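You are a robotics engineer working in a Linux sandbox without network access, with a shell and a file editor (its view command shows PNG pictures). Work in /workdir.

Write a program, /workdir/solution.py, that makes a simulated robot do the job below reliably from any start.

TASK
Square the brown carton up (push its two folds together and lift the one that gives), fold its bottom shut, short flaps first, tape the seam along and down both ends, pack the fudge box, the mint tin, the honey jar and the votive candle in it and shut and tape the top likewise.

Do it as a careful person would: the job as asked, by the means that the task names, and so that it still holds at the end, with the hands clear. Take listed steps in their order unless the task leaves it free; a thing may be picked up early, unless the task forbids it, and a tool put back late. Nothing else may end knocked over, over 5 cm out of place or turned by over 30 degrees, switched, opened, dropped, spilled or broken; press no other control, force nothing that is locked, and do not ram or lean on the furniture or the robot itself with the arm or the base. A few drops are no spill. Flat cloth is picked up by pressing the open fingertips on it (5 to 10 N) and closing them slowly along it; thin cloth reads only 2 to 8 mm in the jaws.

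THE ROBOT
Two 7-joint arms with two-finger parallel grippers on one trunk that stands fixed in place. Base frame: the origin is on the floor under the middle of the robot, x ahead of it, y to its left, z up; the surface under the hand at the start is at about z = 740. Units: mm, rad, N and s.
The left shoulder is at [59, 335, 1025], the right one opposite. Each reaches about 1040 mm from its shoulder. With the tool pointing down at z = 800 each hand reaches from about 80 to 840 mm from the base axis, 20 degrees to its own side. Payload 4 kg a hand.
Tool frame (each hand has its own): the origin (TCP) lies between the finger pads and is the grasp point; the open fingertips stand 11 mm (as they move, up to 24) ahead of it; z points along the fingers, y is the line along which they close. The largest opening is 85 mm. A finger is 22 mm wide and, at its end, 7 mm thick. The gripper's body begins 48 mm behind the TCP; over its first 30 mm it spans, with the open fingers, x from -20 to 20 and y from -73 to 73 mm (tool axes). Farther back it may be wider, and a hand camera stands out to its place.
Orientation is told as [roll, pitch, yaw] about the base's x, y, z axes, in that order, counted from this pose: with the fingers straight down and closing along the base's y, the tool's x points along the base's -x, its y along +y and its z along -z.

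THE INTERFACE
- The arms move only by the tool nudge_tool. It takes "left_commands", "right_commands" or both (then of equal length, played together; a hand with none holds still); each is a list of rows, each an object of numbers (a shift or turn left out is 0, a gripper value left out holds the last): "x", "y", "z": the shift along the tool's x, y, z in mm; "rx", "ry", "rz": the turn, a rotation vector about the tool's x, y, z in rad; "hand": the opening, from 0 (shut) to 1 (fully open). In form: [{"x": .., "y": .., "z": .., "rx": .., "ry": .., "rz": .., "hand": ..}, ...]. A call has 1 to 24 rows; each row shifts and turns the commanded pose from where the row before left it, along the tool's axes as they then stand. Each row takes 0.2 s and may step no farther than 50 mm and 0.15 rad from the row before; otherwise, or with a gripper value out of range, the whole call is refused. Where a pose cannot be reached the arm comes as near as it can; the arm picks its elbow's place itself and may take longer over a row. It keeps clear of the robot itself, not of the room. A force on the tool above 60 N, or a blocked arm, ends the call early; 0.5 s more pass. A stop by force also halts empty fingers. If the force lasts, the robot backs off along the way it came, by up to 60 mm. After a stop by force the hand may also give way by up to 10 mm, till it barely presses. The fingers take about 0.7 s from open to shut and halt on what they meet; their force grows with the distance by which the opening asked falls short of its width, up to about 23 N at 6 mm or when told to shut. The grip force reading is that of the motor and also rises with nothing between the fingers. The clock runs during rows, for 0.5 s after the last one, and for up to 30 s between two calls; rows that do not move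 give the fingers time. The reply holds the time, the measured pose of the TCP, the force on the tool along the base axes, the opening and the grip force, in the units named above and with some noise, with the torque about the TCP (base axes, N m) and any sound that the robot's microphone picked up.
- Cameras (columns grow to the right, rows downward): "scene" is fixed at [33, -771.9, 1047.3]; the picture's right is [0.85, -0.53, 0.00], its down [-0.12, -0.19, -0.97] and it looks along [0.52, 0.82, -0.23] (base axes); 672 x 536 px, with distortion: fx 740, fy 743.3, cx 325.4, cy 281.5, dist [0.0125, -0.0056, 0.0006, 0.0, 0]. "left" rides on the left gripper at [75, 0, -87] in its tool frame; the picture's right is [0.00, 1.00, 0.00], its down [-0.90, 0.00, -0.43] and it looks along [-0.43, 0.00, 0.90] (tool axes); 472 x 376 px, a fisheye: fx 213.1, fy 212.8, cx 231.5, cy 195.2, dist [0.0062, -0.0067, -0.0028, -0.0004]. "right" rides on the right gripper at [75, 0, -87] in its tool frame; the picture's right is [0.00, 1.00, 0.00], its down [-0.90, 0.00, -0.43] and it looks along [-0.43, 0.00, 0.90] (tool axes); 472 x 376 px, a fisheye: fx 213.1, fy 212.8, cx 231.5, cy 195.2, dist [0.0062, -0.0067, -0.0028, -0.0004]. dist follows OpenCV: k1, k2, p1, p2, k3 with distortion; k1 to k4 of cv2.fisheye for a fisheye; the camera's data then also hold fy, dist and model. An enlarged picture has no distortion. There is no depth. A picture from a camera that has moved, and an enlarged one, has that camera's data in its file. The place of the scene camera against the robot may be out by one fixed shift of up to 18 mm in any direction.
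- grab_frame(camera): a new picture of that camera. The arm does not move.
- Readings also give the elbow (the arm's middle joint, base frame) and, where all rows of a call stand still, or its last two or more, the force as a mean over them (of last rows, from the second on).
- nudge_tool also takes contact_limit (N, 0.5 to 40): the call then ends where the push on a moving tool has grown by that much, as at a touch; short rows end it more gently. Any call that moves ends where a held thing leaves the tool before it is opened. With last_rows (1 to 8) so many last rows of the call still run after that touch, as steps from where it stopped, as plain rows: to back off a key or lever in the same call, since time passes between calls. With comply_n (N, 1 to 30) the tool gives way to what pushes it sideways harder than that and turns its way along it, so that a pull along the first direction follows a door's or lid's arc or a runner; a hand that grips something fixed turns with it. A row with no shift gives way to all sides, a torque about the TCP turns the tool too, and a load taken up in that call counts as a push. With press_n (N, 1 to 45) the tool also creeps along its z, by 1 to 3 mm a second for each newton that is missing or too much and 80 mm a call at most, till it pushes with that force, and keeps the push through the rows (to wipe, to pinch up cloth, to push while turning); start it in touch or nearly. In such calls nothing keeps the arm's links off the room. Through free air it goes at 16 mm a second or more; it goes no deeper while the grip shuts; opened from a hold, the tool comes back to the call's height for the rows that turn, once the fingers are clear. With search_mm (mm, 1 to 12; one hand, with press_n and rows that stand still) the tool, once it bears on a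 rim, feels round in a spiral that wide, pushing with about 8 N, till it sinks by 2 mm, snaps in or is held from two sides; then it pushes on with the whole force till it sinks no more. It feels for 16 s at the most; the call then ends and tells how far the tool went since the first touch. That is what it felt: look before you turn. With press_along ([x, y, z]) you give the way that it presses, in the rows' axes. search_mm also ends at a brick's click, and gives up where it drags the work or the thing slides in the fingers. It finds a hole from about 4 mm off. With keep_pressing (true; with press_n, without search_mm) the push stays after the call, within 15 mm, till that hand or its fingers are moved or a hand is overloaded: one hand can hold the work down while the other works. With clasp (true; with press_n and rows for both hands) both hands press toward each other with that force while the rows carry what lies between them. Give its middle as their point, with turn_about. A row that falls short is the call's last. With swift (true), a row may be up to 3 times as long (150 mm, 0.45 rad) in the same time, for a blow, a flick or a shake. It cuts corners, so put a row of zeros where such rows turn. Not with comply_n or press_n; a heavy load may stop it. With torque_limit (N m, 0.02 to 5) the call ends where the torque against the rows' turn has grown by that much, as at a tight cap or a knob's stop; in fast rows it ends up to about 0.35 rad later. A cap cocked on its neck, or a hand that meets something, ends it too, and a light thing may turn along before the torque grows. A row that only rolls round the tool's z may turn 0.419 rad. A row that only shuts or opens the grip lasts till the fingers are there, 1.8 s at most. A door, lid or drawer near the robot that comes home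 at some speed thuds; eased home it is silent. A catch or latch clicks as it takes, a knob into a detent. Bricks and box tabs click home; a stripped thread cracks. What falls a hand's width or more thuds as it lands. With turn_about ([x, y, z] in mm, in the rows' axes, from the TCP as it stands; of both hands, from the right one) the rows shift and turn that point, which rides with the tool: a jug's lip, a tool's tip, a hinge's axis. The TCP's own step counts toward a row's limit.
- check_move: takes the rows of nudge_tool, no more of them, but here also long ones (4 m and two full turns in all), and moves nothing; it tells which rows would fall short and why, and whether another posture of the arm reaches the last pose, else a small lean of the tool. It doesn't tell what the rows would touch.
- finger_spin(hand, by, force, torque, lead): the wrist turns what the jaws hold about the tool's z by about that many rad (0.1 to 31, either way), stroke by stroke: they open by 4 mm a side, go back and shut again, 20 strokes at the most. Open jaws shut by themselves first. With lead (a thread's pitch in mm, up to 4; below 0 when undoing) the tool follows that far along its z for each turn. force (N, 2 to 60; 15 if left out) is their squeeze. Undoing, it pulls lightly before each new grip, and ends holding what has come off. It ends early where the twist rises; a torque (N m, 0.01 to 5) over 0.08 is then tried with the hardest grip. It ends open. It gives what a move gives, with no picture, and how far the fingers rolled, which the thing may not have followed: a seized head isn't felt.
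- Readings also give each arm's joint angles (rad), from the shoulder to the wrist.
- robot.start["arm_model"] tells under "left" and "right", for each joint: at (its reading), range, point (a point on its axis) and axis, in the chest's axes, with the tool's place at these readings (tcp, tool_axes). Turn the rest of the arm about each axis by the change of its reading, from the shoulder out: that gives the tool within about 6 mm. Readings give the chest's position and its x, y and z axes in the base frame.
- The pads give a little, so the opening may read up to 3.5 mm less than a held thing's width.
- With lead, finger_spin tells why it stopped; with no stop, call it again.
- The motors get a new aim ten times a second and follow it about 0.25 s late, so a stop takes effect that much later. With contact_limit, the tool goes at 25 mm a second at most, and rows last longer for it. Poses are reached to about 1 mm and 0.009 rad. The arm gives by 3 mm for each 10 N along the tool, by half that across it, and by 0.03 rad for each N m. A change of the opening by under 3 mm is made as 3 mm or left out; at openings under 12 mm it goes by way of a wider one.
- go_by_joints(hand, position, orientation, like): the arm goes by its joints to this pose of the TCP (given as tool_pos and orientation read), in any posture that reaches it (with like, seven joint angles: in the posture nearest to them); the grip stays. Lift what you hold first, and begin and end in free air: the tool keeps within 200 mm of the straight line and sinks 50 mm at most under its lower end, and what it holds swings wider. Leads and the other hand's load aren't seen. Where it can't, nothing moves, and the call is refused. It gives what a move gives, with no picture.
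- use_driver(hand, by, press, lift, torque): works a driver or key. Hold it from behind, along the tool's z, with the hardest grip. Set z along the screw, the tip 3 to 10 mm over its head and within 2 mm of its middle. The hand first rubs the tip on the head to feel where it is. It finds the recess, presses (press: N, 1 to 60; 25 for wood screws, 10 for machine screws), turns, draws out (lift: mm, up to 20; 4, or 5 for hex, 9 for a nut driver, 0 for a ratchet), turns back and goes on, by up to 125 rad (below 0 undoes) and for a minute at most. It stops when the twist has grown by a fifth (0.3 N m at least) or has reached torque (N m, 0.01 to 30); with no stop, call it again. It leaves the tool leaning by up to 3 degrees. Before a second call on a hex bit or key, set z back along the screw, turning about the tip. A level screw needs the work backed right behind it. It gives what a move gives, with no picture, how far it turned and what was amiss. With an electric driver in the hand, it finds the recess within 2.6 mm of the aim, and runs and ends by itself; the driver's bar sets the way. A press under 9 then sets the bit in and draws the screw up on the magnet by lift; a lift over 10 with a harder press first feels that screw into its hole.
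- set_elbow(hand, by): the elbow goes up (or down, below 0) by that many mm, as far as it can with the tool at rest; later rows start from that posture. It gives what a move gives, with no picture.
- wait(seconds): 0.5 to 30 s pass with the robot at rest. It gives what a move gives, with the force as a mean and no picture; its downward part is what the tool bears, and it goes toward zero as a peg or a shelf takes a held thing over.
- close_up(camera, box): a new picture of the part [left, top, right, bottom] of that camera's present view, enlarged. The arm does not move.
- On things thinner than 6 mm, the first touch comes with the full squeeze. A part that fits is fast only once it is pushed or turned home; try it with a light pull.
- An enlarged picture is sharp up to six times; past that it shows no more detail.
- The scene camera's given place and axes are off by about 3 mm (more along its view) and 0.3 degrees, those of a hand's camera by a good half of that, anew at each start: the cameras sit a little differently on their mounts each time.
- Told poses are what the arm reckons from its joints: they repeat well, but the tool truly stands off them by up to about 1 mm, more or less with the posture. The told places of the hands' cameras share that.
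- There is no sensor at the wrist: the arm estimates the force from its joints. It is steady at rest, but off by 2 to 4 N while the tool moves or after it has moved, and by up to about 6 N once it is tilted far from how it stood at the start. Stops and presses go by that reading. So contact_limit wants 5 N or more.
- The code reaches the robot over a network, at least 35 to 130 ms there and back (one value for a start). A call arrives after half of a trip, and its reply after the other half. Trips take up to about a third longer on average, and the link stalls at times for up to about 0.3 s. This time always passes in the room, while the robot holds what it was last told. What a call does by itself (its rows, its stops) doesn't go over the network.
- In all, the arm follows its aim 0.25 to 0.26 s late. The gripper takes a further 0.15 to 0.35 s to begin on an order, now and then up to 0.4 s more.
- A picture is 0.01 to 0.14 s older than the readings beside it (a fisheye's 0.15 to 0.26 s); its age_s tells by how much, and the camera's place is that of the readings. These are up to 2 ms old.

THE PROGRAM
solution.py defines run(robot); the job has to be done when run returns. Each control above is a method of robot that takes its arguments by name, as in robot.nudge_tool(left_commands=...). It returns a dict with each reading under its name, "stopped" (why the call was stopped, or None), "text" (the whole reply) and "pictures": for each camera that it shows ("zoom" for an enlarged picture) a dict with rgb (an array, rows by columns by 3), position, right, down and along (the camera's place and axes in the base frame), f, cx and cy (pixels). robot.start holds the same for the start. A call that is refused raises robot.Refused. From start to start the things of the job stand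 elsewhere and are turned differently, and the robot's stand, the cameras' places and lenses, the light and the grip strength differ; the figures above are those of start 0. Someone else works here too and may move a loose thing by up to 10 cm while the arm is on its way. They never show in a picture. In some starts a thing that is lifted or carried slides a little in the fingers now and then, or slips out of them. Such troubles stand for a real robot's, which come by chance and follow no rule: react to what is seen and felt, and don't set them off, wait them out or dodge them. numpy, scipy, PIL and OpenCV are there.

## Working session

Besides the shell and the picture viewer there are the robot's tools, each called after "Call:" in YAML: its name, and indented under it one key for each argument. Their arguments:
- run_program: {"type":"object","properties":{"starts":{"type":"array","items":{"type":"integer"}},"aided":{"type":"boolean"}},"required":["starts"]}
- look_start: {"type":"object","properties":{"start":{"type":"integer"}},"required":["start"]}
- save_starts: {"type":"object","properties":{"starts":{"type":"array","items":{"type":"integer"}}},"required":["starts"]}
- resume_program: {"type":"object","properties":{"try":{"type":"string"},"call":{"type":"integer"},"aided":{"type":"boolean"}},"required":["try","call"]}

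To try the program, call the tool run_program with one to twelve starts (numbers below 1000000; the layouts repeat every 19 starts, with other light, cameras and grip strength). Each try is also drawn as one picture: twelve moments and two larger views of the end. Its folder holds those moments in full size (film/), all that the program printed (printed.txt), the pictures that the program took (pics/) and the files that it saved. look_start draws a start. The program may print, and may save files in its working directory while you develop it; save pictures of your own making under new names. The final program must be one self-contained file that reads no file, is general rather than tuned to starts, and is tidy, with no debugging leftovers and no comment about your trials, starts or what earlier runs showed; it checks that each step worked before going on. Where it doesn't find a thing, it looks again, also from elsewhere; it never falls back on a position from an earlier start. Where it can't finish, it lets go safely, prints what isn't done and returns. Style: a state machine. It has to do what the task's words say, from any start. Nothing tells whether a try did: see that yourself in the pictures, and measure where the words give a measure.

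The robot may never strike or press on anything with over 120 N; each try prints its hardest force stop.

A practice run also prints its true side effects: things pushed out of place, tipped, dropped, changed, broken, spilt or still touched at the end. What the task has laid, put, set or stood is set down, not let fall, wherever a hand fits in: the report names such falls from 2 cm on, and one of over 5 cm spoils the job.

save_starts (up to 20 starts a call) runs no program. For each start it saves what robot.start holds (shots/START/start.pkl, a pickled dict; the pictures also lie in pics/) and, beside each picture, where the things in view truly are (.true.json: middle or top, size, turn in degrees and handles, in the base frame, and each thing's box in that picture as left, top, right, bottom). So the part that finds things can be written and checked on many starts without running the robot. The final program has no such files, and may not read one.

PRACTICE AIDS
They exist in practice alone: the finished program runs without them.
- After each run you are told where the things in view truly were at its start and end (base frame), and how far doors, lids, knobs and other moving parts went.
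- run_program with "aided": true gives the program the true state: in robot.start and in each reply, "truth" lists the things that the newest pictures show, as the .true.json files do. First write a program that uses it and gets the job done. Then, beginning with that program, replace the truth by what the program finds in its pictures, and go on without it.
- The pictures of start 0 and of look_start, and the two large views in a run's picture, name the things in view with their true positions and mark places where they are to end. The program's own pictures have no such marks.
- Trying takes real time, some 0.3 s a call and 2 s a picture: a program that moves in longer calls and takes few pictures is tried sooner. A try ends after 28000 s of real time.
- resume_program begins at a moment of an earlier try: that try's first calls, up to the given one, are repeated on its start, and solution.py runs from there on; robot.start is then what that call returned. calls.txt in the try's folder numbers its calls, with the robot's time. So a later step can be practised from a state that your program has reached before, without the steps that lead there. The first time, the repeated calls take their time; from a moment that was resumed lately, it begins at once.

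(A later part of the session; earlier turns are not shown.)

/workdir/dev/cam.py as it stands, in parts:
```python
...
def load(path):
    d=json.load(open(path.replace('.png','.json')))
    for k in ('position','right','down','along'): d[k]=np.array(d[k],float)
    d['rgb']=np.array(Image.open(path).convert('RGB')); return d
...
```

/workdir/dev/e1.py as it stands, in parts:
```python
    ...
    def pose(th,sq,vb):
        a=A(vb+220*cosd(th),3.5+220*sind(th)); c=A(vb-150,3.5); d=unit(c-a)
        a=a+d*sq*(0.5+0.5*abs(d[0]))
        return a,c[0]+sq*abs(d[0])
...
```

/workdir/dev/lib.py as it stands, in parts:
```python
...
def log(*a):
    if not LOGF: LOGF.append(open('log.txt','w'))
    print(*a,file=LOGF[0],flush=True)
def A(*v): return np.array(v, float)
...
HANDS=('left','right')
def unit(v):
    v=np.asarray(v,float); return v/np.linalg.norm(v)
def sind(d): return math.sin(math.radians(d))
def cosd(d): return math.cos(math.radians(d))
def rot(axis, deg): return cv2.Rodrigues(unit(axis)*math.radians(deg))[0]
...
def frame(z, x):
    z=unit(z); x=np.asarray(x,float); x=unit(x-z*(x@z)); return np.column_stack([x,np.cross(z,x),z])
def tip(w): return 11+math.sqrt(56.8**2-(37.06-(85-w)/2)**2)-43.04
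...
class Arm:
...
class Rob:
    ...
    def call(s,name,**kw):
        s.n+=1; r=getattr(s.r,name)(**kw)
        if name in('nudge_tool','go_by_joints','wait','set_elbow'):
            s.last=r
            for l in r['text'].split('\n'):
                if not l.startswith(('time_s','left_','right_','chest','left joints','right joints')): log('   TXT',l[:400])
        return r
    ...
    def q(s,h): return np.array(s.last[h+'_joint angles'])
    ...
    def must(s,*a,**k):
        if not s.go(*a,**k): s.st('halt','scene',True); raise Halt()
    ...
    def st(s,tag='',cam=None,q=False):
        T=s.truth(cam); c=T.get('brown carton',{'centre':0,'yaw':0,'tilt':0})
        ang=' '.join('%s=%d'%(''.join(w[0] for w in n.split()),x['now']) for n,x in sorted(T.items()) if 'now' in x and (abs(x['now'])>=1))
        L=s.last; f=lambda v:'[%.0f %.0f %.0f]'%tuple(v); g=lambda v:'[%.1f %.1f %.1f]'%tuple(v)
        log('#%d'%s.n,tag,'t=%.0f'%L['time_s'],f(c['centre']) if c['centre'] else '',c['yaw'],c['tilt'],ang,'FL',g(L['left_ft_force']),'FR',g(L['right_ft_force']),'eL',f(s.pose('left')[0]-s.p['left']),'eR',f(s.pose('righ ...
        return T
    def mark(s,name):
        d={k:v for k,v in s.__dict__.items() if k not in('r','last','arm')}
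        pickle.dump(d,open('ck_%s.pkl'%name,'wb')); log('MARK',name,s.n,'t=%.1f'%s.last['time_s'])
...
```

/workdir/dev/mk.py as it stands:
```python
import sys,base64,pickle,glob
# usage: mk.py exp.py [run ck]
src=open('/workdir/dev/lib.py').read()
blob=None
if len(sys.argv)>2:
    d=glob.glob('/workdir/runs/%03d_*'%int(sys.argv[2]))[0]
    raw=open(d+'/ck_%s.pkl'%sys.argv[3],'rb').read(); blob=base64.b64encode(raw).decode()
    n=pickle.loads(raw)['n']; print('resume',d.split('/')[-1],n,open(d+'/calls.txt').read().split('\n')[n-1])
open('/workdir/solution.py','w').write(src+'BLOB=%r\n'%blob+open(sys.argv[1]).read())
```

```bash
cd /workdir; cat dev/e1.py; echo -------; sed -n '/^def main/,$p' runs/023_start0/solution.py | cut -c1-220
```

```text
def main(b):
    T=b.truth(None); c=T['brown carton']; a=c['yaw']+90
    eu=A(cosd(a),sind(a),0); ev=np.cross(Z,eu); o=A(*c['centre'][:2],740)
    b.eu,b.ev,b.o=eu,ev,o
    P=lambda u,v,z:o+eu*u+ev*v+Z*z
    Rl=rot(eu,-4)@frame(-Z,ev); Rr=frame(-Z,-ev)
    L=lambda v,z,R=Rl:(P(0,v,z)-R[:,2]*tip(0)+R[:,0]*11,R,0)
    Rt=lambda v,z,R=Rr:(P(0,v,z)-R[:,2]*tip(68)+R[:,0]*11+Z*22*max(0,-R[2,0]),R,0.8)
    b.must(left=[L(120,120),L(120,15)],right=[Rt(-270,120),Rt(-270,15)]); b.st('over',q=True)
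    b.must(left=[L(116,1.5),L(106,1.5)],right=[Rt(-266,0),Rt(-256,0)],step=6)
    b.must(left=[L(102,16.5)],right=[Rt(-252,0)],step=5); b.st('d8')
    b.must(left=[L(96,16.5)],right=[Rt(-246,0)],step=5); b.st('d14')
    def pose(th,sq,vb):
        a=A(vb+220*cosd(th),3.5+220*sind(th)); c=A(vb-150,3.5); d=unit(c-a)
        a=a+d*sq*(0.5+0.5*abs(d[0]))
        return a,c[0]+sq*abs(d[0])
    wl,wr=[],[]
    for th,sq,vb,tr,tl in ((8,14,-110,0,4),(12,10,-108,0,4),(20,6,-100,0,4),(30,4,-85,0,4),(45,4,-55,0,4),(60,4,-25,5,4),(75,4,0,14,4),(83,4,15,20,4)):
        R=rot(eu,tr)@Rr; a,c=pose(th,sq,vb)
        wl.append(L(a[0],a[1]-3.5,rot(eu,-tl)@frame(-Z,ev))); wr.append(Rt(c-3.5*sind(th),0,R))
    b.must(left=wl[:3],right=wr[:3],step=8); b.st('20')
    b.must(left=wl[3:],right=wr[3:],step=14); b.st('83')
    b.mark('up')
    vb=15
    R=rot(eu,25)@frame(-Z,-ev)
    Tp=lambda v,z:(P(15,v,z)-R[:,2]*tip(0)-R[:,0]*11,R,0)
    b.must(right=[(b.p['right']-ev*15,None),(b.p['right']-ev*40+Z*30,None),Tp(vb-170,265),Tp(vb-95,245)]); T=b.st('right over')
    b.must(right=[Tp(vb-95,216)],step=10); T=b.st('pressed')
    b.must(left=[(b.p['left']+Z*6+ev*3,None),(b.p['left']+Z*40+ev*10,None)],step=15); T=b.st('left off')
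    b.must(right=[Tp(vb-95-220*cosd(T['right wall']['now']),216)],step=10); T=b.st('square','scene',q=True)
    b.mark('held')
    h=np.array(T['left bottom']['pivot']); log(h,P(-46.5,vb-75,223.5))
    def F(a,r=50,extra=0):
        R=rot(eu,-15)@frame(-Z,ev)
        d=-eu*cosd(a)-Z*sind(a); n=Z*cosd(a)-eu*sind(a)
        c=h+d*r+n*(3.5+extra)
        return (c-R[:,2]*tip(0)-eu*7*min(1,a/10),R,0)
    b.must(left=[F(0,50,35),F(0,50,10)]); b.st('over',q=True)
    def arc(a0,a1):
        b.must(left=[F(a) for a in np.linspace(a0,a1,int(abs(a1-a0)/10)+2)[1:]]); b.st('a %d'%a1)
    arc(0,20); arc(20,40); arc(40,0); arc(0,60); arc(60,0); arc(0,85); b.st('pic','scene'); arc(85,10)
    b.must(left=[F(10,50,60)]); b.st('free')
    b.must(right=[(b.p['right']+Z*5+ev*8,None),(b.p['right']+Z*15+ev*15,None),(b.p['right']+Z*40,None)],step=5); b.st('released','scene')
    b.mark('locked')
-------
def main(b):
    c=A(423,-229.5,920.5); e1=unit(A(222,24,0)); e2=np.cross(Z,e1); b.c,b.e1,b.e2=c,e1,e2
    gu=A(cosd(36)*cosd(42),sind(36)*cosd(42),-sind(42)); gw=A(-sind(36),cosd(36),0); G=np.column_stack([gu,gw,np.cross(gu,gw)])
    p,R=b.pose('right'); b.Gt=R.T@G; b.rt=R.T@(A(525,-513,886)+141*gu-50*gw-p); log(b.rt)
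    def gun(s,z,psi):
        G=rot(e2,-psi)@np.column_stack([-Z,e1,-e2]); R=G@b.Gt.T
        return (c+e1*s+Z*z-R@b.rt,R)
    b.must(right=[(b.p['right']+Z*80,None),gun(160,60,0)]); b.call('wait',seconds=1); T=b.st('vertical','right',q=True); log(T.get('green tape gun'),b.last['right_ft_torque'])
    Rl=rot(e2,-15)@frame(-Z,-e1)
    H=lambda z,w:(c-e1*65+Z*z-Rl[:,2]*tip(w),Rl,w/85)
    b.must(left=[H(80,62),H(42,62)]); b.st('roof',q=True)
    b.must(left=[H(28,62)],step=7); b.must(left=[H(28,44)]); b.st('h1'); b.must(left=[H(12,44)],step=8); b.must(left=[H(12,26)]); b.st('h2')
    b.must(left=[H(-8,26)],step=8); b.st('h3','scene'); b.st('pic','left')
    b.mark('hold')
    b.must(right=[gun(150,-45,0),gun(132,-45,0)],step=20); T=b.st('at wall','right'); log(T.get('green tape gun'))
    for s in (128,125,122,119):
        b.must(right=[gun(s,-45,0)]); b.st('s %d'%s)
    for z in (-35,-20,-5):
        b.must(right=[gun(119,z,0)],step=5); b.st('z %d'%z)
    b.st('pic','right')
    for a in (30,60,90):
        b.must(right=[gun(112+7*cosd(a),-3+8*sind(a),0)],step=5); b.st('a %d'%a)
    for s in (90,50,10):
        b.must(right=[gun(s,5,0)],step=8); T=b.st('s %d'%s)
    log(T.get('green tape gun')); b.st('pic','left'); b.st('pic','right'); b.st('pic','scene')
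    b.mark('half')
```

```bash
cd /workdir; ls runs/024_start0 runs/024_start0/pics | tail -40; cat runs/024_start0/log.txt | cut -c1-330 | tail -20; cat dev/last.sh; cat dev/mont.py
```

```text
runs/024_start0:
calls.txt
ck_hang.pkl
film
film.png
log.txt
pics
printed.txt
solution.py

runs/024_start0/pics:
100_right.json
100_right.png
101_right.json
101_right.png
110_right.json
110_right.png
117_right.json
117_right.png
start t=120 centre [ 42.99 -17.77  38.57] handle [-25.76  -0.06 -24.5 ] tilt 42 [762.0, 1011.0] F [ 1.1 -0.7 -4.4] [-0.37, 0.15, 0.19] 22.0 22.5
wait t=125 centre [ 42.99 -17.77  38.57] handle [-25.76  -0.06 -24.5 ] tilt 42 [762.0, 1011.0] F [ 1.1 -0.7 -4.4] [-0.4, 0.12, 0.19] 22.0 22.7
wait t=130 centre [ 42.99 -17.77  38.57] handle [-25.76  -0.06 -24.5 ] tilt 42 [762.0, 1011.0] F [ 1.  -0.7 -4.4] [-0.43, 0.13, 0.18] 22.0 22.6
up t=131 centre [ 43.48 -17.42  37.67] handle [-26.09  -0.3  -25.4 ] tilt 42 [842.0, 1092.0] F [ 1.3  0.8 -5. ] [-0.5, 0.3, -0.05] 22.0 22.5
rot t=132 centre [ 42.51 -17.15  37.62] handle [-26.13  -0.23 -24.82] tilt 54 [817.0, 1100.0] F [-0.7  1.1 -3.3] [-0.58, -0.06, 0.01] 22.0 22.8
rot t=133 centre [ 43.44 -17.17  37.34] handle [-26.12  -0.52 -24.68] tilt 66 [800.0, 1105.0] F [-0.1  1.8 -3.1] [-0.44, -0.12, -0.02] 22.0 22.9
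rot t=134 centre [ 43.78 -17.12  37.98] handle [-26.54   0.16 -24.74] tilt 78 [792.0, 1105.0] F [-0.1  0.7 -2.2] [-0.28, -0.35, -0.07] 22.0 22.7
rot t=136 centre [ 43.04 -17.09  37.63] handle [-25.97  -0.19 -24.8 ] tilt 90 [794.0, 1101.0] F [-0.9  2.9 -3.2] [-0.37, -0.45, 0.2] 22.0 23.2
pic t=136 centre [ 43.78 -17.08  38.3 ] handle [-25.97  -0.19 -24.8 ] tilt 90 [794.0, 1101.0] F [-0.9  2.9 -3.2] [-0.37, -0.45, 0.2] 22.0 23.2
wait t=140 centre [ 43.67 -17.05  38.01] handle [-25.95  -0.29 -25.26] tilt 90 [793.0, 1101.0] F [-0.8  3.4 -2.6] [-0.41, -0.51, 0.27] 22.0 22.8
wait t=145 centre [ 43.67 -17.05  38.01] handle [-25.95  -0.29 -25.26] tilt 90 [793.0, 1101.0] F [-0.7  3.4 -2.5] [-0.41, -0.49, 0.26] 22.0 22.7
up fast t=147 centre [ 43.18 -17.45  38.28] handle [-25.6    0.35 -24.32] tilt 90 [893.0, 1201.0] F [-1.9  3.1 -1.2] [-0.08, -0.59, 0.25] 22.0 23.3
yaw fast t=149 centre [ 42.98 -16.93  38.17] handle [-25.29   0.21 -24.96] tilt 90 [893.0, 1200.0] F [-0.9  2.1 -3.7] [0.07, -0.73, 0.17] 22.0 22.5
y fast t=151 centre [ 42.91 -17.01  38.39] handle [-25.35   0.13 -24.74] tilt 90 [893.0, 1200.0] F [ 2.9  2.3 -0.9] [0.25, -0.38, -0.29] 22.0 23.3
MARK hang 88 t=151.3
#!/bin/bash
ls -d /workdir/runs/* | sort -V | tail -${1:-1} | head -1
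import sys
from PIL import Image, ImageDraw
# usage: mont.py out cols maxw files...
out=sys.argv[1]; cols=int(sys.argv[2]); w=int(sys.argv[3]); fs=sys.argv[4:]
ims=[Image.open(f).convert('RGB') for f in fs]
ims=[im.resize((w,int(im.size[1]*w/im.size[0])),Image.LANCZOS) for im in ims]
rows=[ims[i:i+cols] for i in range(0,len(ims),cols)]
hs=[max(i.size[1] for i in r) for r in rows]
o=Image.new('RGB',(w*cols,sum(hs))); y=0; k=0
d=ImageDraw.Draw(o)
for r,h in zip(rows,hs):
    for j,im in enumerate(r):
        o.paste(im,(j*w,y)); d.text((j*w+3,y+3),fs[k].split('/')[-1],fill=(255,255,0)); k+=1
    y+=h
o.save(out)
```

View /workdir/start0/pics/000_scene.png

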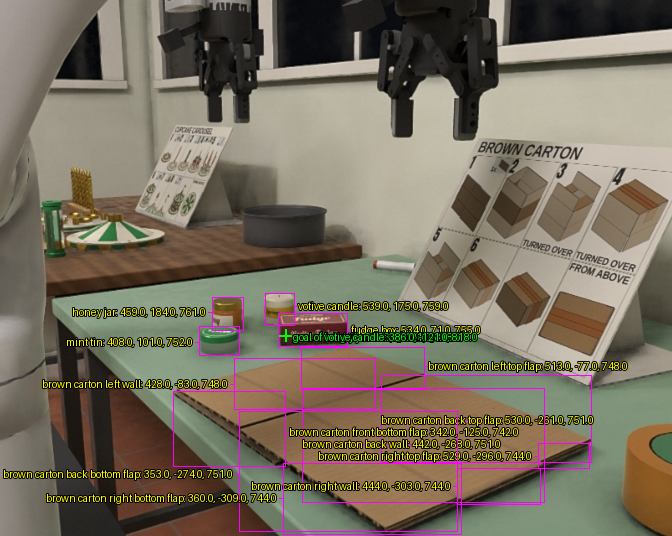

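```bash
cd /workdir; ls runs/024_start0/film runs/022_start0/pics; python3 dev/mont.py /tmp/m.png 2 560 runs/024_start0/pics/117_right.png $(ls runs/024_start0/film/* | tail -1) start0/pics/000_right.png $(ls runs/022_start0/pics/*right.png | head -1)
```

```text
runs/022_start0/pics:
070_scene.json
070_scene.png
074_scene.json
074_scene.png
079_scene.json
079_scene.png
082_scene.json
082_scene.png
084_right.json
084_right.png
089_right.json
089_right.png
095_right.json
095_right.png

runs/024_start0/film:
00_120s.png
01_120s.png
02_130s.png
03_130s.png
04_130s.png
05_140s.png
06_140s.png
07_149s.png
08_149s.png
09_149s.png
10_151s.png
11_151s.png
```

View /tmp/m.png

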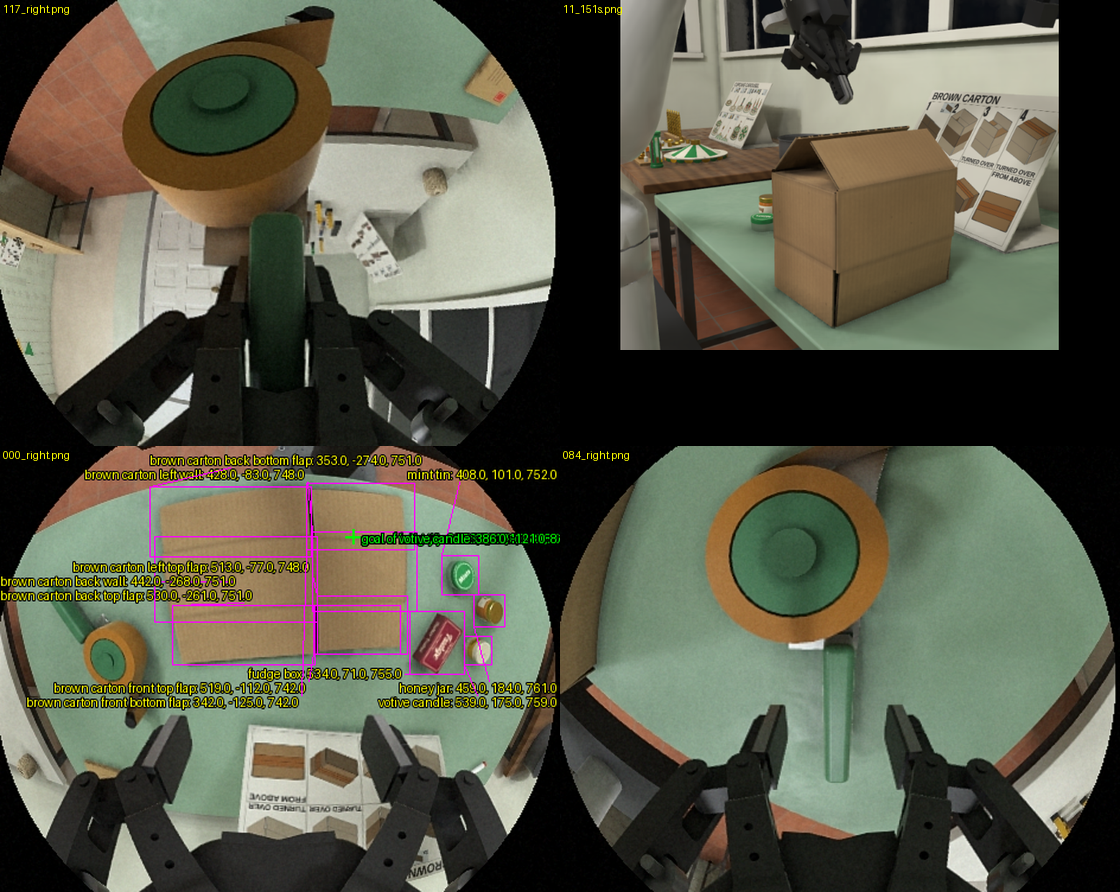

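```bash
cd /workdir; sed -n '/^def main/,$p' runs/024_start0/solution.py | cut -c1-240; sed -n '/^def main/,$p' runs/023_start0/solution.py > dev/e2.py; python3 - <<'E'
import pickle,sys
sys.path.insert(0,'dev')
d=pickle.load(open('runs/024_start0/ck_hang.pkl','rb'))
import numpy as np
np.set_printoptions(precision=2,suppress=True)
print({k:v for k,v in d.items()})
E
```

```text
def main(b):
    def rep(tag,cam=None):
        T=b.truth(cam); g=T.get('green tape gun'); p,R=b.pose('right')
        if g is None: log(tag,'none'); return
        c=R.T@(np.array(g['centre'])-p); h=R.T@(np.array(g['handles'][0])-p)
        log(tag,'t=%.0f'%b.last['time_s'],'centre',c,'handle',h,'tilt',g['tilt'],g['foot_top_z'],'F',b.F('right'),b.last['right_ft_torque'],b.last['right_width'],b.last['right_gripper_force'])
    rep('start','right')
    for i in range(2): b.call('wait',seconds=4); rep('wait')
    gw=A(-sind(36),cosd(36),0)
    b.must(right=[(b.p['right']+Z*80,None)],step=20); rep('up')
    for i in range(4):
        b.must(right=[(None,rot(gw,12)@b.R['right'])],ang=0.07); rep('rot')
    rep('pic','right')
    for i in range(2): b.call('wait',seconds=4); rep('wait')
    b.must(right=[(b.p['right']+Z*100,None)]); rep('up fast')
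    b.must(right=[(None,rot(Z,84-36+0)@b.R['right'])]); rep('yaw fast','right')
    b.must(right=[(b.p['right']-Y*100,None),(b.p['right'],None)]); rep('y fast')
    b.mark('hang')
{'p': {'left': array([ 415.88, -177.34, 1028.55]), 'right': array([ 500.59, -553.2 , 1106.  ])}, 'R': {'left': array([[-0.11,  0.99,  0.07],
       [ 0.84,  0.13, -0.53],
       [-0.53, -0.  , -0.85]]), 'right': array([[ 0.07,  0.99, -0.08],
       [ 0.67, -0.1 , -0.74],
       [-0.74,  0.  , -0.67]])}, 'n': 88, 'g': {'left': 0.0, 'right': 0.0}, 'eu': array([1.  , 0.07, 0.  ]), 'ev': array([-0.07,  1.  ,  0.  ]), 'o': array([ 431., -118.,  740.]), 'c': array([ 407.  , -173.25,  913.  ]), 'e1': array([0.99, 0.14, 0.  ]), 'e2': array([-0.14,  0.99,  0.  ])}
```

```bash
cd /workdir; cat > dev/e2.py <<'E'
def main(b):
    c=A(423,-229.5,920.5); e1=unit(A(222,24,0)); e2=np.cross(Z,e1); b.c,b.e1,b.e2=c,e1,e2
    u=A(cosd(42),0,sind(42)); b.Gt=np.column_stack([u,-Y,np.cross(u,-Y)]); b.rt=A(43.2,-17.2,38)+141*u+50*Y
    def gun(s,z,psi):
        G=rot(e2,-psi)@np.column_stack([-Z,e1,-e2]); R=G@b.Gt.T
        return (c+e1*s+Z*z-R@b.rt,R)
    def rep(tag,cam=None):
        T=b.st(tag,cam); g=T.get('green tape gun'); p,R=b.pose('right')
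        if g: log('      gun',R.T@(np.array(g['centre'])-p),R.T@(np.array(g['handles'][0])-p),g['tilt'],b.last['right_ft_torque'])
        return T
    R=b.R['right']
    b.must(right=[(b.p['right']+Z*80,None),(A(520,-500,1190),rot(Z,-84)@R),gun(160,80,0),gun(160,60,0)]); b.call('wait',seconds=1); T=rep('vertical','right'); log(b.q('right'),list(T))
    Rl=rot(e2,-15)@frame(-Z,-e1)
    H=lambda z,w:(c-e1*65+Z*z-Rl[:,2]*tip(w),Rl,w/85)
    b.must(left=[H(80,62),H(42,62)]); b.st('roof',q=True)
    b.must(left=[H(28,62)],step=7); b.must(left=[H(28,44)]); b.st('h1'); b.must(left=[H(12,44)],step=8); b.must(left=[H(12,26)]); b.st('h2')
    b.must(left=[H(-8,26)],step=8); b.st('h3','scene'); b.st('pic','left')
    b.mark('hold')
    b.must(right=[gun(150,-45,0),gun(132,-45,0)],step=20); T=rep('at wall','right')
    for s in (128,125,122,119):
        b.must(right=[gun(s,-45,0)]); rep('s %d'%s)
    for z in (-35,-20,-5):
        b.must(right=[gun(119,z,0)],step=5); rep('z %d'%z)
    b.st('pic','right')
    for a in (30,60,90):
        b.must(right=[gun(112+7*cosd(a),-3+8*sind(a),0)],step=5); rep('a %d'%a)
    for s in (90,50,10):
        b.must(right=[gun(s,5,0)],step=8); T=rep('s %d'%s)
    b.st('pic','left'); b.st('pic','right'); b.st('pic','scene')
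    b.mark('half')
E
python3 dev/mk.py dev/e2.py 24 hang
```

```text
resume 024_start0 88 88 151.3 s nudge_tool
```

Call:
resume_program:
  try: "024_start0"
  call: 88
  aided: true

```text
start 0: the program ran to its end; ended at 154 s after 2 calls; force stops 0; side effects: favor gun is still touched; picture: runs/025_start0/film.png
truly, at the start (base frame, mm): brown carton middle [431.0, -118.0, 742.0], turned -86.0 degrees; fudge box middle [534.0, 71.0, 755.0], turned -25.0 degrees; brown carton inside top [386.0, -121.0, 818.0], turned -86.0 degrees; mint tin middle [408.0, 101.0, 752.0], turned 139.0 degrees; honey jar middle [459.0, 184.0, 761.0], turned -97.0 degrees; votive candle middle [539.0, 175.0, 759.0], turned -90.0 degrees; brown carton back top flap middle [530.0, -261.0, 751.0], turned to 0.0 degrees (shut 90.0, open 0.0); brown carton back wall middle [442.0, -268.0, 751.0], turned to 178.0 degrees (shut 90.0, open 0.0); brown carton right top flap middle [529.0, -296.0, 744.0], turned to -0.0 degrees (shut 90.0, open 0.0); brown carton right wall middle [444.0, -303.0, 744.0], turned to 2.0 degrees (shut 90.0, open 0.0); brown carton front top flap middle [519.0, -112.0, 742.0], turned to 0.0 degrees (shut 90.0, open 0.0); brown carton left top flap middle [513.0, -77.0, 748.0], turned to 0.0 degrees (shut 90.0, open 0.0); brown carton left wall middle [428.0, -83.0, 748.0], turned to 2.0 degrees (shut 90.0, open 0.0); brown carton back bottom flap middle [353.0, -274.0, 751.0], turned to 0.0 degrees (shut 90.0, open 0.0); brown carton right bottom flap middle [360.0, -309.0, 744.0], turned to -0.0 degrees (shut 90.0, open 0.0); brown carton front bottom flap middle [342.0, -125.0, 742.0], turned to 0.0 degrees (shut 90.0, open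 0.0)
truly, at the end (base frame, mm): brown carton middle [418.0, -153.0, 866.0], turned -174.0 degrees; mint tin middle [408.0, 101.0, 752.0], turned 139.0 degrees; honey jar middle [459.0, 184.0, 761.0], turned -97.0 degrees; green tape gun middle [502.0, -514.0, 1129.0], turned 44.0 degrees; brown carton front bottom flap middle [421.0, -182.0, 942.0], turned to 48.4 degrees (shut 90.0, open 0.0); brown carton back bottom flap middle [425.0, -278.0, 942.0], turned to 48.4 degrees (shut 90.0, open 0.0); brown carton right bottom flap middle [350.0, -239.0, 912.0], turned to 91.8 degrees (shut 90.0, open 0.0); brown carton left bottom flap middle [496.0, -220.0, 914.0], turned to 89.3 degrees (shut 90.0, open 0.0); brown carton right wall middle [312.0, -242.0, 866.0], turned to 87.4 degrees (shut 90.0, open 0.0); brown carton back wall middle [428.0, -306.0, 866.0], turned to 92.6 degrees (shut 90.0, open 0.0); brown carton front top flap middle [418.0, -152.0, 778.0], turned to -1.2 degrees (shut 90.0, open 0.0); brown carton right top flap middle [311.0, -242.0, 781.0], turned to -1.4 degrees (shut 90.0, open 0.0); brown carton left top flap middle [533.0, -218.0, 781.0], turned to 1.3 degrees (shut 90.0, open 0.0); brown carton back top flap middle [428.0, -302.0, 778.0], turned to 5.8 degrees (shut 90.0, open 0.0)
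truly, parts that move: brown carton back top flap turns from 90 (shut) to 0 (open) degrees: 0 at the start, 0 to 5.8 on the way, 5.8 at the end; brown carton back wall turns from 90 (shut) to 0 (open) degrees: 178 at the start, 92.6 to 178 on the way, 92.6 at the end; brown carton right top flap turns from 90 (shut) to 0 (open) degrees: -0 at the start, -1.4 to -0 on the way, -1.4 at the end; brown carton right wall turns from 90 (shut) to 0 (open) degrees: 2 at the start, 2 to 87.4 on the way, 87.4 at the end; brown carton front top flap turns from 90 (shut) to 0 (open) degrees: 0 at the start, -1.2 to 0 on the way, -1.2 at the end; brown carton left top flap turns from 90 (shut) to 0 (open) degrees: 0 at the start, 0 to 1.3 on the way, 1.3 at the end; brown carton left wall turns from 90 (shut) to 0 (open) degrees: 2 at the start, 2 to 87.4 on the way, 87.4 at the end; brown carton back bottom flap turns from 90 (shut) to 0 (open) degrees: 0 at the start, 0 to 48.4 on the way, 48.4 at the end
```

```bash
cd /workdir; cat runs/025_start0/log.txt | cut -c1-400; cat runs/025_start0/printed.txt | tail -5
```

```text
   TXT right hand out of reach, approached as far as the arm can: row 7 (row 7: joint 6 at its end (1 is at the shoulder); short by 3.0 mm and 0.07 rad)
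SHORT [array([0.21, 0.8 , 1.06, 0.63, 0.03, 2.05, 1.56])]
#90 halt t=154 [418 -153 866] -174.0 90 bb=48 bt=5 bw=92 fb=48 ft=-1 lb=89 lt=1 lw=87 rb=91 rt=-1 rw=87 FL [1.5 2.9 -1.8] FR [0.8 2.4 -1.1] eL [0 -1 1] eR [0 0 0] g 0/18 22/23 [ 1.36  0.57  0.92  1.49 -1.01  1.08 -1.88] [0.21 0.8  1.06 0.63 0.03 2.05 1.56]
HALT
```

```bash
cd /workdir; cat dev/cam.py; ls shots/0 shots/0/pics; python3 - <<'E'
import json,glob
for s in range(19):
    T={}
    for f in glob.glob(f'shots/{s}/pics/*.true.json'):
        t=json.load(open(f)); t=t['things'] if isinstance(t,dict) else t
        for x in t: T[x['name']]=x
    out=[]
    for n,x in T.items():
        if n.startswith('brown carton ') : continue
        c=x.get('centre') or x.get('top')
        out.append('%s(%d,%d,%d°)'%(''.join(w[:3] for w in n.split()[-2:]),c[0],c[1],x.get('yaw',0)))
    print(s,' '.join(sorted(out)))
E
```

```text
import json, numpy as np, cv2
from PIL import Image
def load(path):
    d=json.load(open(path.replace('.png','.json')))
    for k in ('position','right','down','along'): d[k]=np.array(d[k],float)
    d['rgb']=np.array(Image.open(path).convert('RGB')); return d
def project(pic,P):
    P=np.asarray(P,float); d=P-pic['position']
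    x,y,z=d@pic['right'],d@pic['down'],d@pic['along']
    k=pic.get('dist'); m=pic.get('model'); fy=pic.get('fy',pic['f'])
    if m=='fisheye':
        r=np.hypot(x,y)+1e-9; t=np.arctan2(r,z); t2=t*t
        s=t*(1+t2*(k[0]+t2*(k[1]+t2*(k[2]+t2*k[3]))))/r; a,b=x*s,y*s
    else:
        z=np.maximum(z,1e-3); a,b=x/z,y/z
        if k is not None:
            r2=a*a+b*b; s=1+r2*(k[0]+r2*(k[1]+r2*k[4]))
            a,b=a*s+2*k[2]*a*b+k[3]*(r2+2*a*a), b*s+k[2]*(r2+2*b*b)+2*k[3]*a*b
    return np.stack([pic['cx']+pic['f']*a,pic['cy']+fy*b],-1)
def ray(pic,uv):
    uv=np.asarray(uv,float); a=(uv[...,0]-pic['cx'])/pic['f']; b=(uv[...,1]-pic['cy'])/pic.get('fy',pic['f'])
    k=pic.get('dist'); m=pic.get('model')
    if m=='fisheye':
        rd=np.hypot(a,b)+1e-9; t=rd.copy()
        for _ in range(8):
            t2=t*t; t=rd/(1+t2*(k[0]+t2*(k[1]+t2*(k[2]+t2*k[3]))))
        x,y,z=a/rd*np.sin(t),b/rd*np.sin(t),np.cos(t)
    else:
        x,y=a,b
        if k is not None:
            for _ in range(8):
                r2=x*x+y*y; s=1+r2*(k[0]+r2*(k[1]+r2*k[4]))
                x,y=(a-2*k[2]*x*y-k[3]*(r2+2*x*x))/s,(b-k[2]*(r2+2*y*y)-2*k[3]*x*y)/s
        z=np.ones_like(x)
    v=x[...,None]*pic['right']+y[...,None]*pic['down']+z[...,None]*pic['along']
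    return v/np.linalg.norm(v,axis=-1,keepdims=True)
def onz(pic,uv,z):
    v=ray(pic,uv); return pic['position']+v*((z-pic['position'][2])/v[...,2])[...,None]
def plane(pic,o,u,v,ur,vr,res=1.0):
    a=np.arange(ur[0],ur[1],res); b=np.arange(vr[0],vr[1],res)
    P=np.asarray(o,float)+a[None,:,None]*np.asarray(u,float)+b[:,None,None]*np.asarray(v,float)
    uv=project(pic,P).astype(np.float32)
    return cv2.remap(pic['rgb'],uv[...,0],uv[...,1],cv2.INTER_CUBIC)
def grid(im,ur,vr,res,step=20):
    im=im.copy()
    for a in np.arange(np.ceil(ur[0]/step)*step,ur[1],step):
        x=int(round((a-ur[0])/res)); ov=im.copy(); cv2.line(ov,(x,0),(x,im.shape[0]),(255,255,255),1); im=cv2.addWeighted(ov,.35,im,.65,0); cv2.putText(im,'%d'%a,(x+2,10),0,.35,(255,255,0))
    for a in np.arange(np.ceil(vr[0]/step)*step,vr[1],step):
        y=int(round((a-vr[0])/res)); ov=im.copy(); cv2.line(ov,(0,y),(im.shape[1],y),(255,255,255),1); im=cv2.addWeighted(ov,.35,im,.65,0); cv2.putText(im,'%d'%a,(2,y-2),0,.35,(255,255,0))
    return im
shots/0:
pics
start.pkl

shots/0/pics:
000_left.json
000_left.png
000_left.true.json
000_right.json
000_right.png
000_right.true.json
000_scene.json
000_scene.png
000_scene.true.json
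0 brocar(431,-118,-86°) fudbox(534,71,-25°) honjar(459,184,-97°) mintin(408,101,139°) votcan(539,175,-90°)
1 brocar(387,-66,-114°) fudbox(497,124,94°) honjar(610,76,104°) marpen(820,350,-58°) mintin(487,235,107°) votcan(394,161,-100°)
2 brocar(543,-250,-78°) fudbox(636,7,-19°) honjar(517,-81,-180°) mintin(429,149,-140°) tapgun(466,-649,-3°) votcan(418,-17,120°)
3 brocar(392,-99,-86°) fudbox(490,198,110°) honjar(376,245,41°) lea(817,-114,-91°) mintin(384,156,-149°) tapgun(556,-506,3°) votcan(620,64,-145°)
4 brocar(374,-35,-92°) fudbox(603,212,156°) honjar(269,194,-107°) lea(671,-88,-92°) marpen(820,400,-58°) mintin(361,170,-12°) tapgun(415,-397,-4°) votcan(381,281,18°)
5 brocar(417,-267,-86°) fudbox(464,-42,66°) honjar(294,-90,102°) lea(748,-205,-80°) mintin(452,122,-136°) tapgun(454,-636,5°) votcan(295,16,15°)
6 brocar(435,-125,-90°) fudbox(465,105,-111°) honjar(637,164,-59°) lea(779,-200,-90°) mintin(608,-8,-43°) tapgun(439,-541,10°) votcan(367,227,-26°)
7 brocar(502,-146,-113°) fudbox(540,170,110°) honjar(565,44,3°) lea(854,-205,-88°) mintin(455,71,-73°) votcan(656,103,38°)
8 brocar(385,-75,-90°) fudbox(570,153,-160°) honjar(494,275,158°) lea(729,-150,-90°) mintin(381,174,-168°) votcan(243,197,-108°)
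9 brocar(566,84,-95°) fudbox(519,400,-129°) honjar(661,246,72°) mintin(371,146,138°) votcan(583,252,179°)
10 brocar(494,-64,-96°) fudbox(671,163,-94°) honjar(660,296,48°) mintin(508,191,98°) tapgun(573,-411,-6°) votcan(502,307,74°)
11 brocar(345,-185,-77°) fudbox(286,29,-17°) honjar(345,124,-25°) lea(720,-260,-90°) mintin(517,77,-99°) tapgun(391,-519,-16°) votcan(482,-32,-95°)
12 brocar(538,-159,-90°) fudbox(675,30,-13°) honjar(363,-56,69°) mintin(417,68,-161°) votcan(446,231,-146°)
13 brocar(344,-186,-71°) fudbox(607,204,-28°) honjar(438,36,-8°) lea(721,-124,-98°) mintin(345,160,-91°) tapgun(430,-526,24°) votcan(536,-82,161°)
14 brocar(324,-94,-72°) fudbox(590,67,159°) honjar(421,112,-176°) lea(670,-221,-87°) mintin(319,152,27°) votcan(372,280,-97°)
15 brocar(485,-156,-80°) fudbox(581,67,152°) honjar(428,45,-162°) lea(798,-253,-75°) mintin(319,51,-99°) tapgun(425,-534,15°) votcan(312,131,59°)
16 brocar(445,-203,-88°) fudbox(530,53,-156°) honjar(504,241,-96°) lea(706,-240,-90°) mintin(419,113,61°) tapgun(464,-574,-1°) votcan(416,-24,36°)
17 brocar(444,-214,-93°) fudbox(352,119,-146°) honjar(381,242,90°) lea(766,-133,-71°) mintin(416,-1,-93°) tapgun(446,-563,19°) votcan(523,44,50°)
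18 brocar(426,-175,-100°) fudbox(563,183,-95°) honjar(516,86,23°) lea(729,-200,-90°) mintin(288,199,-7°) tapgun(389,-541,10°) votcan(509,-9,11°)
```

```bash
cd /workdir; cat > dev/kin.py <<'E'
import sys,pickle
sys.path.insert(0,'/workdir/dev')
from lib import *
start=pickle.load(open('/workdir/shots/0/start.pkl','rb'))
ARM={h:Arm(start,h) for h in HANDS}
SH={'left':A(59,335,1025),'right':A(59,-335,1025)}
def swivel(h,p,R,n=72):
    """(swivel deg, elbow, j4, j6) over the elbow circle; 0 = elbow up"""
    s=SH[h]; w=p-R[:,2]*309; d=np.linalg.norm(w-s); k=(w-s)/d
    if d>734 or d<243: return d,None
    a=(421**2-314**2+d*d)/(2*d); r=math.sqrt(max(0,421**2-a*a))
    up=unit(Z-k*k[2]); side=np.cross(k,up)*(1 if h=='right' else -1)
    out=[]
    for t in np.arange(n)*360/n-180:
        e=s+k*a+r*(up*cosd(t)+side*sind(t)); f=unit(w-e)
        out.append((t,e,math.degrees(math.acos(np.clip(f@R[:,2],-1,1)))))
    return d,out
E
python3 - <<'E'
import sys; sys.path.insert(0,'/workdir/dev')
from kin import *
for h in HANDS:
    m=start['arm_model'][h]; a=ARM[h]
    print(h,a.at); print(a.pt); print(a.ax)
u=A(cosd(42),0,sind(42)); Gt=np.column_stack([u,-Y,np.cross(u,-Y)]); rt=A(43.2,-17.2,38)+141*u+50*Y
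def gun(c,al,s,z,psi):
    e1=A(cosd(al),-sind(al),0); e2=np.cross(Z,e1)
    G=rot(e2,-psi)@np.column_stack([-Z,e1,-e2]); R=G@Gt.T
    return (c+e1*s+Z*z-R@rt,R)
for xc in (340,420,500,560):
  for yc in (-250,-150):
    row=[]
    for al in (-45,-30,-15,0,75,90,105):
        c=A(xc,yc,920); res=[]
        for s,z,psi in ((122,-45,0),(122,15,0),(-110,15,0),(-122,10,45),(-122,-55,50)):
            p,R=gun(c,al,s,z,psi); d,o=swivel('right',p,R)
            res.append((d,min(x[2] for x in o if 0<=x[0]<=80) if o else 999))
        row.append('%d: d%d-%d j%d'%(al,min(r[0] for r in res),max(r[0] for r in res),max(r[1] for r in res)))
    print(xc,yc,' | '.join(row))
E
```

```text
left [-0.16  0.38 -0.56  1.45  0.2   1.36  2.73]
[[  59.67  330.02  896.4 ]
 [  58.77  335.32 1024.8 ]
 [ 135.46  354.35 1219.9 ]
 [ 210.96  361.28 1416.2 ]
 [ 396.19  274.76 1375.1 ]
 [ 491.31  233.6  1353.6 ]
 [ 491.41  233.3  1186.1 ]]
[[ 0.    0.   -1.  ]
 [-0.16  0.99  0.  ]
 [ 0.37  0.06  0.93]
 [ 0.35  0.92 -0.2 ]
 [ 0.9  -0.39 -0.2 ]
 [ 0.4   0.92 -0.  ]
 [ 0.   -0.   -1.  ]]
right [-0.38  0.57 -1.09  1.42  0.51  1.44  2.44]
[[  59.93 -329.98  896.4 ]
 [  57.93 -334.98 1024.8 ]
 [ 161.95 -383.04 1201.4 ]
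 [ 264.97 -420.59 1381.  ]
 [ 419.31 -282.33 1357.7 ]
 [ 499.29 -214.2  1344.3 ]
 [ 499.49 -213.9  1176.9 ]]
[[ 0.    0.    1.  ]
 [ 0.37  0.93  0.  ]
 [-0.51  0.2  -0.84]
 [-0.52  0.71  0.48]
 [-0.76 -0.64  0.13]
 [-0.65  0.76  0.  ]
 [-0.   -0.    1.  ]]
340 -250 -45: d417-636 j104 | -30: d345-617 j95 | -15: d279-590 j90 | 0: d231-556 j999 | 75: d300-454 j90 | 90: d269-519 j95 | 105: d256-581 j102
340 -150 -45: d332-649 j98 | -30: d255-619 j87 | -15: d198-582 j999 | 0: d186-539 j999 | 75: d275-543 j94 | 90: d262-611 j103 | 105: d273-674 j113
420 -250 -45: d452-707 j119 | -30: d362-687 j107 | -15: d274-658 j95 | 0: d197-621 j999 | 75: d335-454 j82 | 90: d295-533 j89 | 105: d274-608 j99
420 -150 -45: d375-718 j117 | -30: d279-689 j101 | -15: d191-651 j999 | 0: d142-606 j999 | 75: d313-543 j87 | 90: d288-623 j97 | 105: d290-698 j110
500 -250 -45: d498-779 j999 | -30: d396-759 j999 | -15: d291-728 j114 | 0: d193-689 j999 | 75: d384-467 j75 | 90: d339-558 j84 | 105: d312-644 j96
500 -150 -45: d429-790 j999 | -30: d321-760 j999 | -15: d216-722 j999 | 0: d136-675 j999 | 75: d365-555 j81 | 90: d333-645 j93 | 105: d326-730 j111
560 -250 -45: d538-834 j999 | -30: d429-813 j999 | -15: d318-782 j999 | 0: d211-741 j999 | 75: d420-486 j70 | 90: d379-584 j81 | 105: d350-677 j95
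560 -150 -45: d475-844 j999 | -30: d361-815 j999 | -15: d250-776 j999 | 0: d160-728 j999 | 75: d409-571 j76 | 90: d374-667 j91 | 105: d362-759 j999
```

```bash
cd /workdir; python3 - <<'E'
from PIL import Image
im=Image.open('runs/025_start0/film.png'); print(im.size)
w,h=im.size
im.crop((0,int(h*0.55),w,h)).save('/tmp/m.png')
E
```

```text
(1280, 1000)
```

View /tmp/m.png

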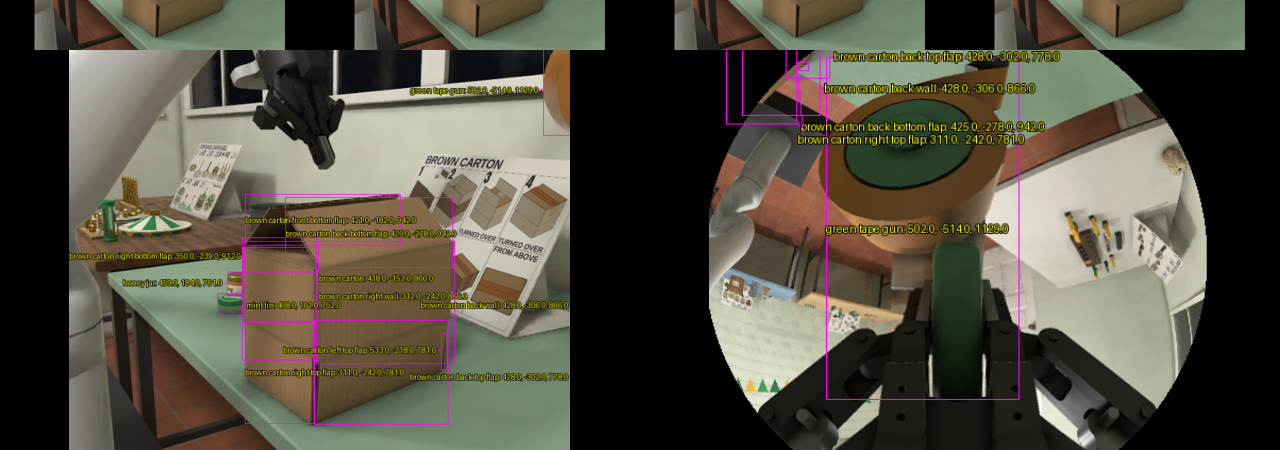

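```bash
cd /workdir; python3 - <<'E'
s=open('dev/e2.py').read()
s=s.replace("""    b.must(right=[(b.p['right']+Z*80,None),(A(520,-500,1190),rot(Z,-84)@R),gun(160,80,0),gun(160,60,0)]);""",
"""    Rd=frame(-Z,A(cosd(84),sind(84),0))
    b.must(right=[(A(450,-480,1130),Rd)],ang=0.1); rep('down','right')
    b.must(right=[(A(450,-480,1130),frame(-Z,X)),(A(500,-420,1150),frame(-Z,-e2))],ang=0.1); rep('yawed','right'); log(b.q('right'))
    b.must(right=[gun(160,60,0)],ang=0.1);""")
open('dev/e2.py','w').write(s)
E
python3 dev/mk.py dev/e2.py 24 hang
```

```text
resume 024_start0 88 88 151.3 s nudge_tool
```

Call:
resume_program:
  try: "024_start0"
  call: 88
  aided: true

```text
start 0: the program ran to its end; ended at 195 s after 36 calls; force stops 0; side effects: favor carton back bottom is still touched; favor carton front bottom is still touched; favor gun is still touched; picture: runs/026_start0/film.png
truly, at the start (base frame, mm): brown carton middle [431.0, -118.0, 742.0], turned -86.0 degrees; fudge box middle [534.0, 71.0, 755.0], turned -25.0 degrees; brown carton inside top [386.0, -121.0, 818.0], turned -86.0 degrees; mint tin middle [408.0, 101.0, 752.0], turned 139.0 degrees; honey jar middle [459.0, 184.0, 761.0], turned -97.0 degrees; votive candle middle [539.0, 175.0, 759.0], turned -90.0 degrees; brown carton back top flap middle [530.0, -261.0, 751.0], turned to 0.0 degrees (shut 90.0, open 0.0); brown carton back wall middle [442.0, -268.0, 751.0], turned to 178.0 degrees (shut 90.0, open 0.0); brown carton right top flap middle [529.0, -296.0, 744.0], turned to -0.0 degrees (shut 90.0, open 0.0); brown carton right wall middle [444.0, -303.0, 744.0], turned to 2.0 degrees (shut 90.0, open 0.0); brown carton front top flap middle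 [519.0, -112.0, 742.0], turned to 0.0 degrees (shut 90.0, open 0.0); brown carton left top flap middle [513.0, -77.0, 748.0], turned to 0.0 degrees (shut 90.0, open 0.0); brown carton left wall middle [428.0, -83.0, 748.0], turned to 2.0 degrees (shut 90.0, open 0.0); brown carton back bottom flap middle [353.0, -274.0, 751.0], turned to 0.0 degrees (shut 90.0, open 0.0); brown carton right bottom flap middle [360.0, -309.0, 744.0], turned to -0.0 degrees (shut 90.0, open 0.0); brown carton front bottom flap middle [342.0, -125.0, 742.0], turned to 0.0 degrees (shut 90.0, open 0.0)
truly, at the end (base frame, mm): brown carton middle [415.0, -154.0, 866.0], turned -174.0 degrees; fudge box middle [534.0, 71.0, 755.0], turned -25.0 degrees; brown carton inside top [423.0, -231.0, 911.0], turned -174.0 degrees; mint tin middle [408.0, 101.0, 752.0], turned 139.0 degrees; honey jar middle [459.0, 184.0, 761.0], turned -97.0 degrees; votive candle middle [539.0, 175.0, 759.0], turned -90.0 degrees; brown carton right bottom flap middle [347.0, -240.0, 913.0], turned to 90.1 degrees (shut 90.0, open 0.0); brown carton back bottom flap middle [421.0, -270.0, 917.0], turned to 90.3 degrees (shut 90.0, open 0.0); green tape gun middle [484.0, -241.0, 1068.0], turned -87.0 degrees; brown carton right wall middle [309.0, -243.0, 866.0], turned to 87.5 degrees (shut 90.0, open 0.0); brown carton front bottom flap middle [419.0, -192.0, 917.0], turned to 90.3 degrees (shut 90.0, open 0.0); brown carton back wall middle [425.0, -308.0, 866.0], turned to 92.5 degrees (shut 90.0, open 0.0); brown carton left bottom flap middle [493.0, -222.0, 913.0], turned to 90.0 degrees (shut 90.0, open 0.0); brown carton right top flap middle [308.0, -243.0, 781.0], turned to -1.4 degrees (shut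 90.0, open 0.0); brown carton back top flap middle [424.0, -303.0, 778.0], turned to 6.5 degrees (shut 90.0, open 0.0); brown carton left wall middle [531.0, -219.0, 866.0], turned to 87.5 degrees (shut 90.0, open 0.0)
truly, parts that move: brown carton back top flap turns from 90 (shut) to 0 (open) degrees: 0 at the start, 0 to 6.5 on the way, 6.5 at the end; brown carton back wall turns from 90 (shut) to 0 (open) degrees: 178 at the start, 92.5 to 178 on the way, 92.5 at the end; brown carton right top flap turns from 90 (shut) to 0 (open) degrees: -0 at the start, -1.4 to -0 on the way, -1.4 at the end; brown carton right wall turns from 90 (shut) to 0 (open) degrees: 2 at the start, 2 to 87.5 on the way, 87.5 at the end; brown carton front top flap turns from 90 (shut) to 0 (open) degrees: 0 at the start, -1.2 to 0.4 on the way, 0.4 at the end; brown carton left top flap turns from 90 (shut) to 0 (open) degrees: 0 at the start, 0 to 1.3 on the way, 1.3 at the end; brown carton left wall turns from 90 (shut) to 0 (open) degrees: 2 at the start, 2 to 87.5 on the way, 87.5 at the end; brown carton back bottom flap turns from 90 (shut) to 0 (open) degrees: 0 at the start, 0 to 90.3 on the way, 90.3 at the end
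```

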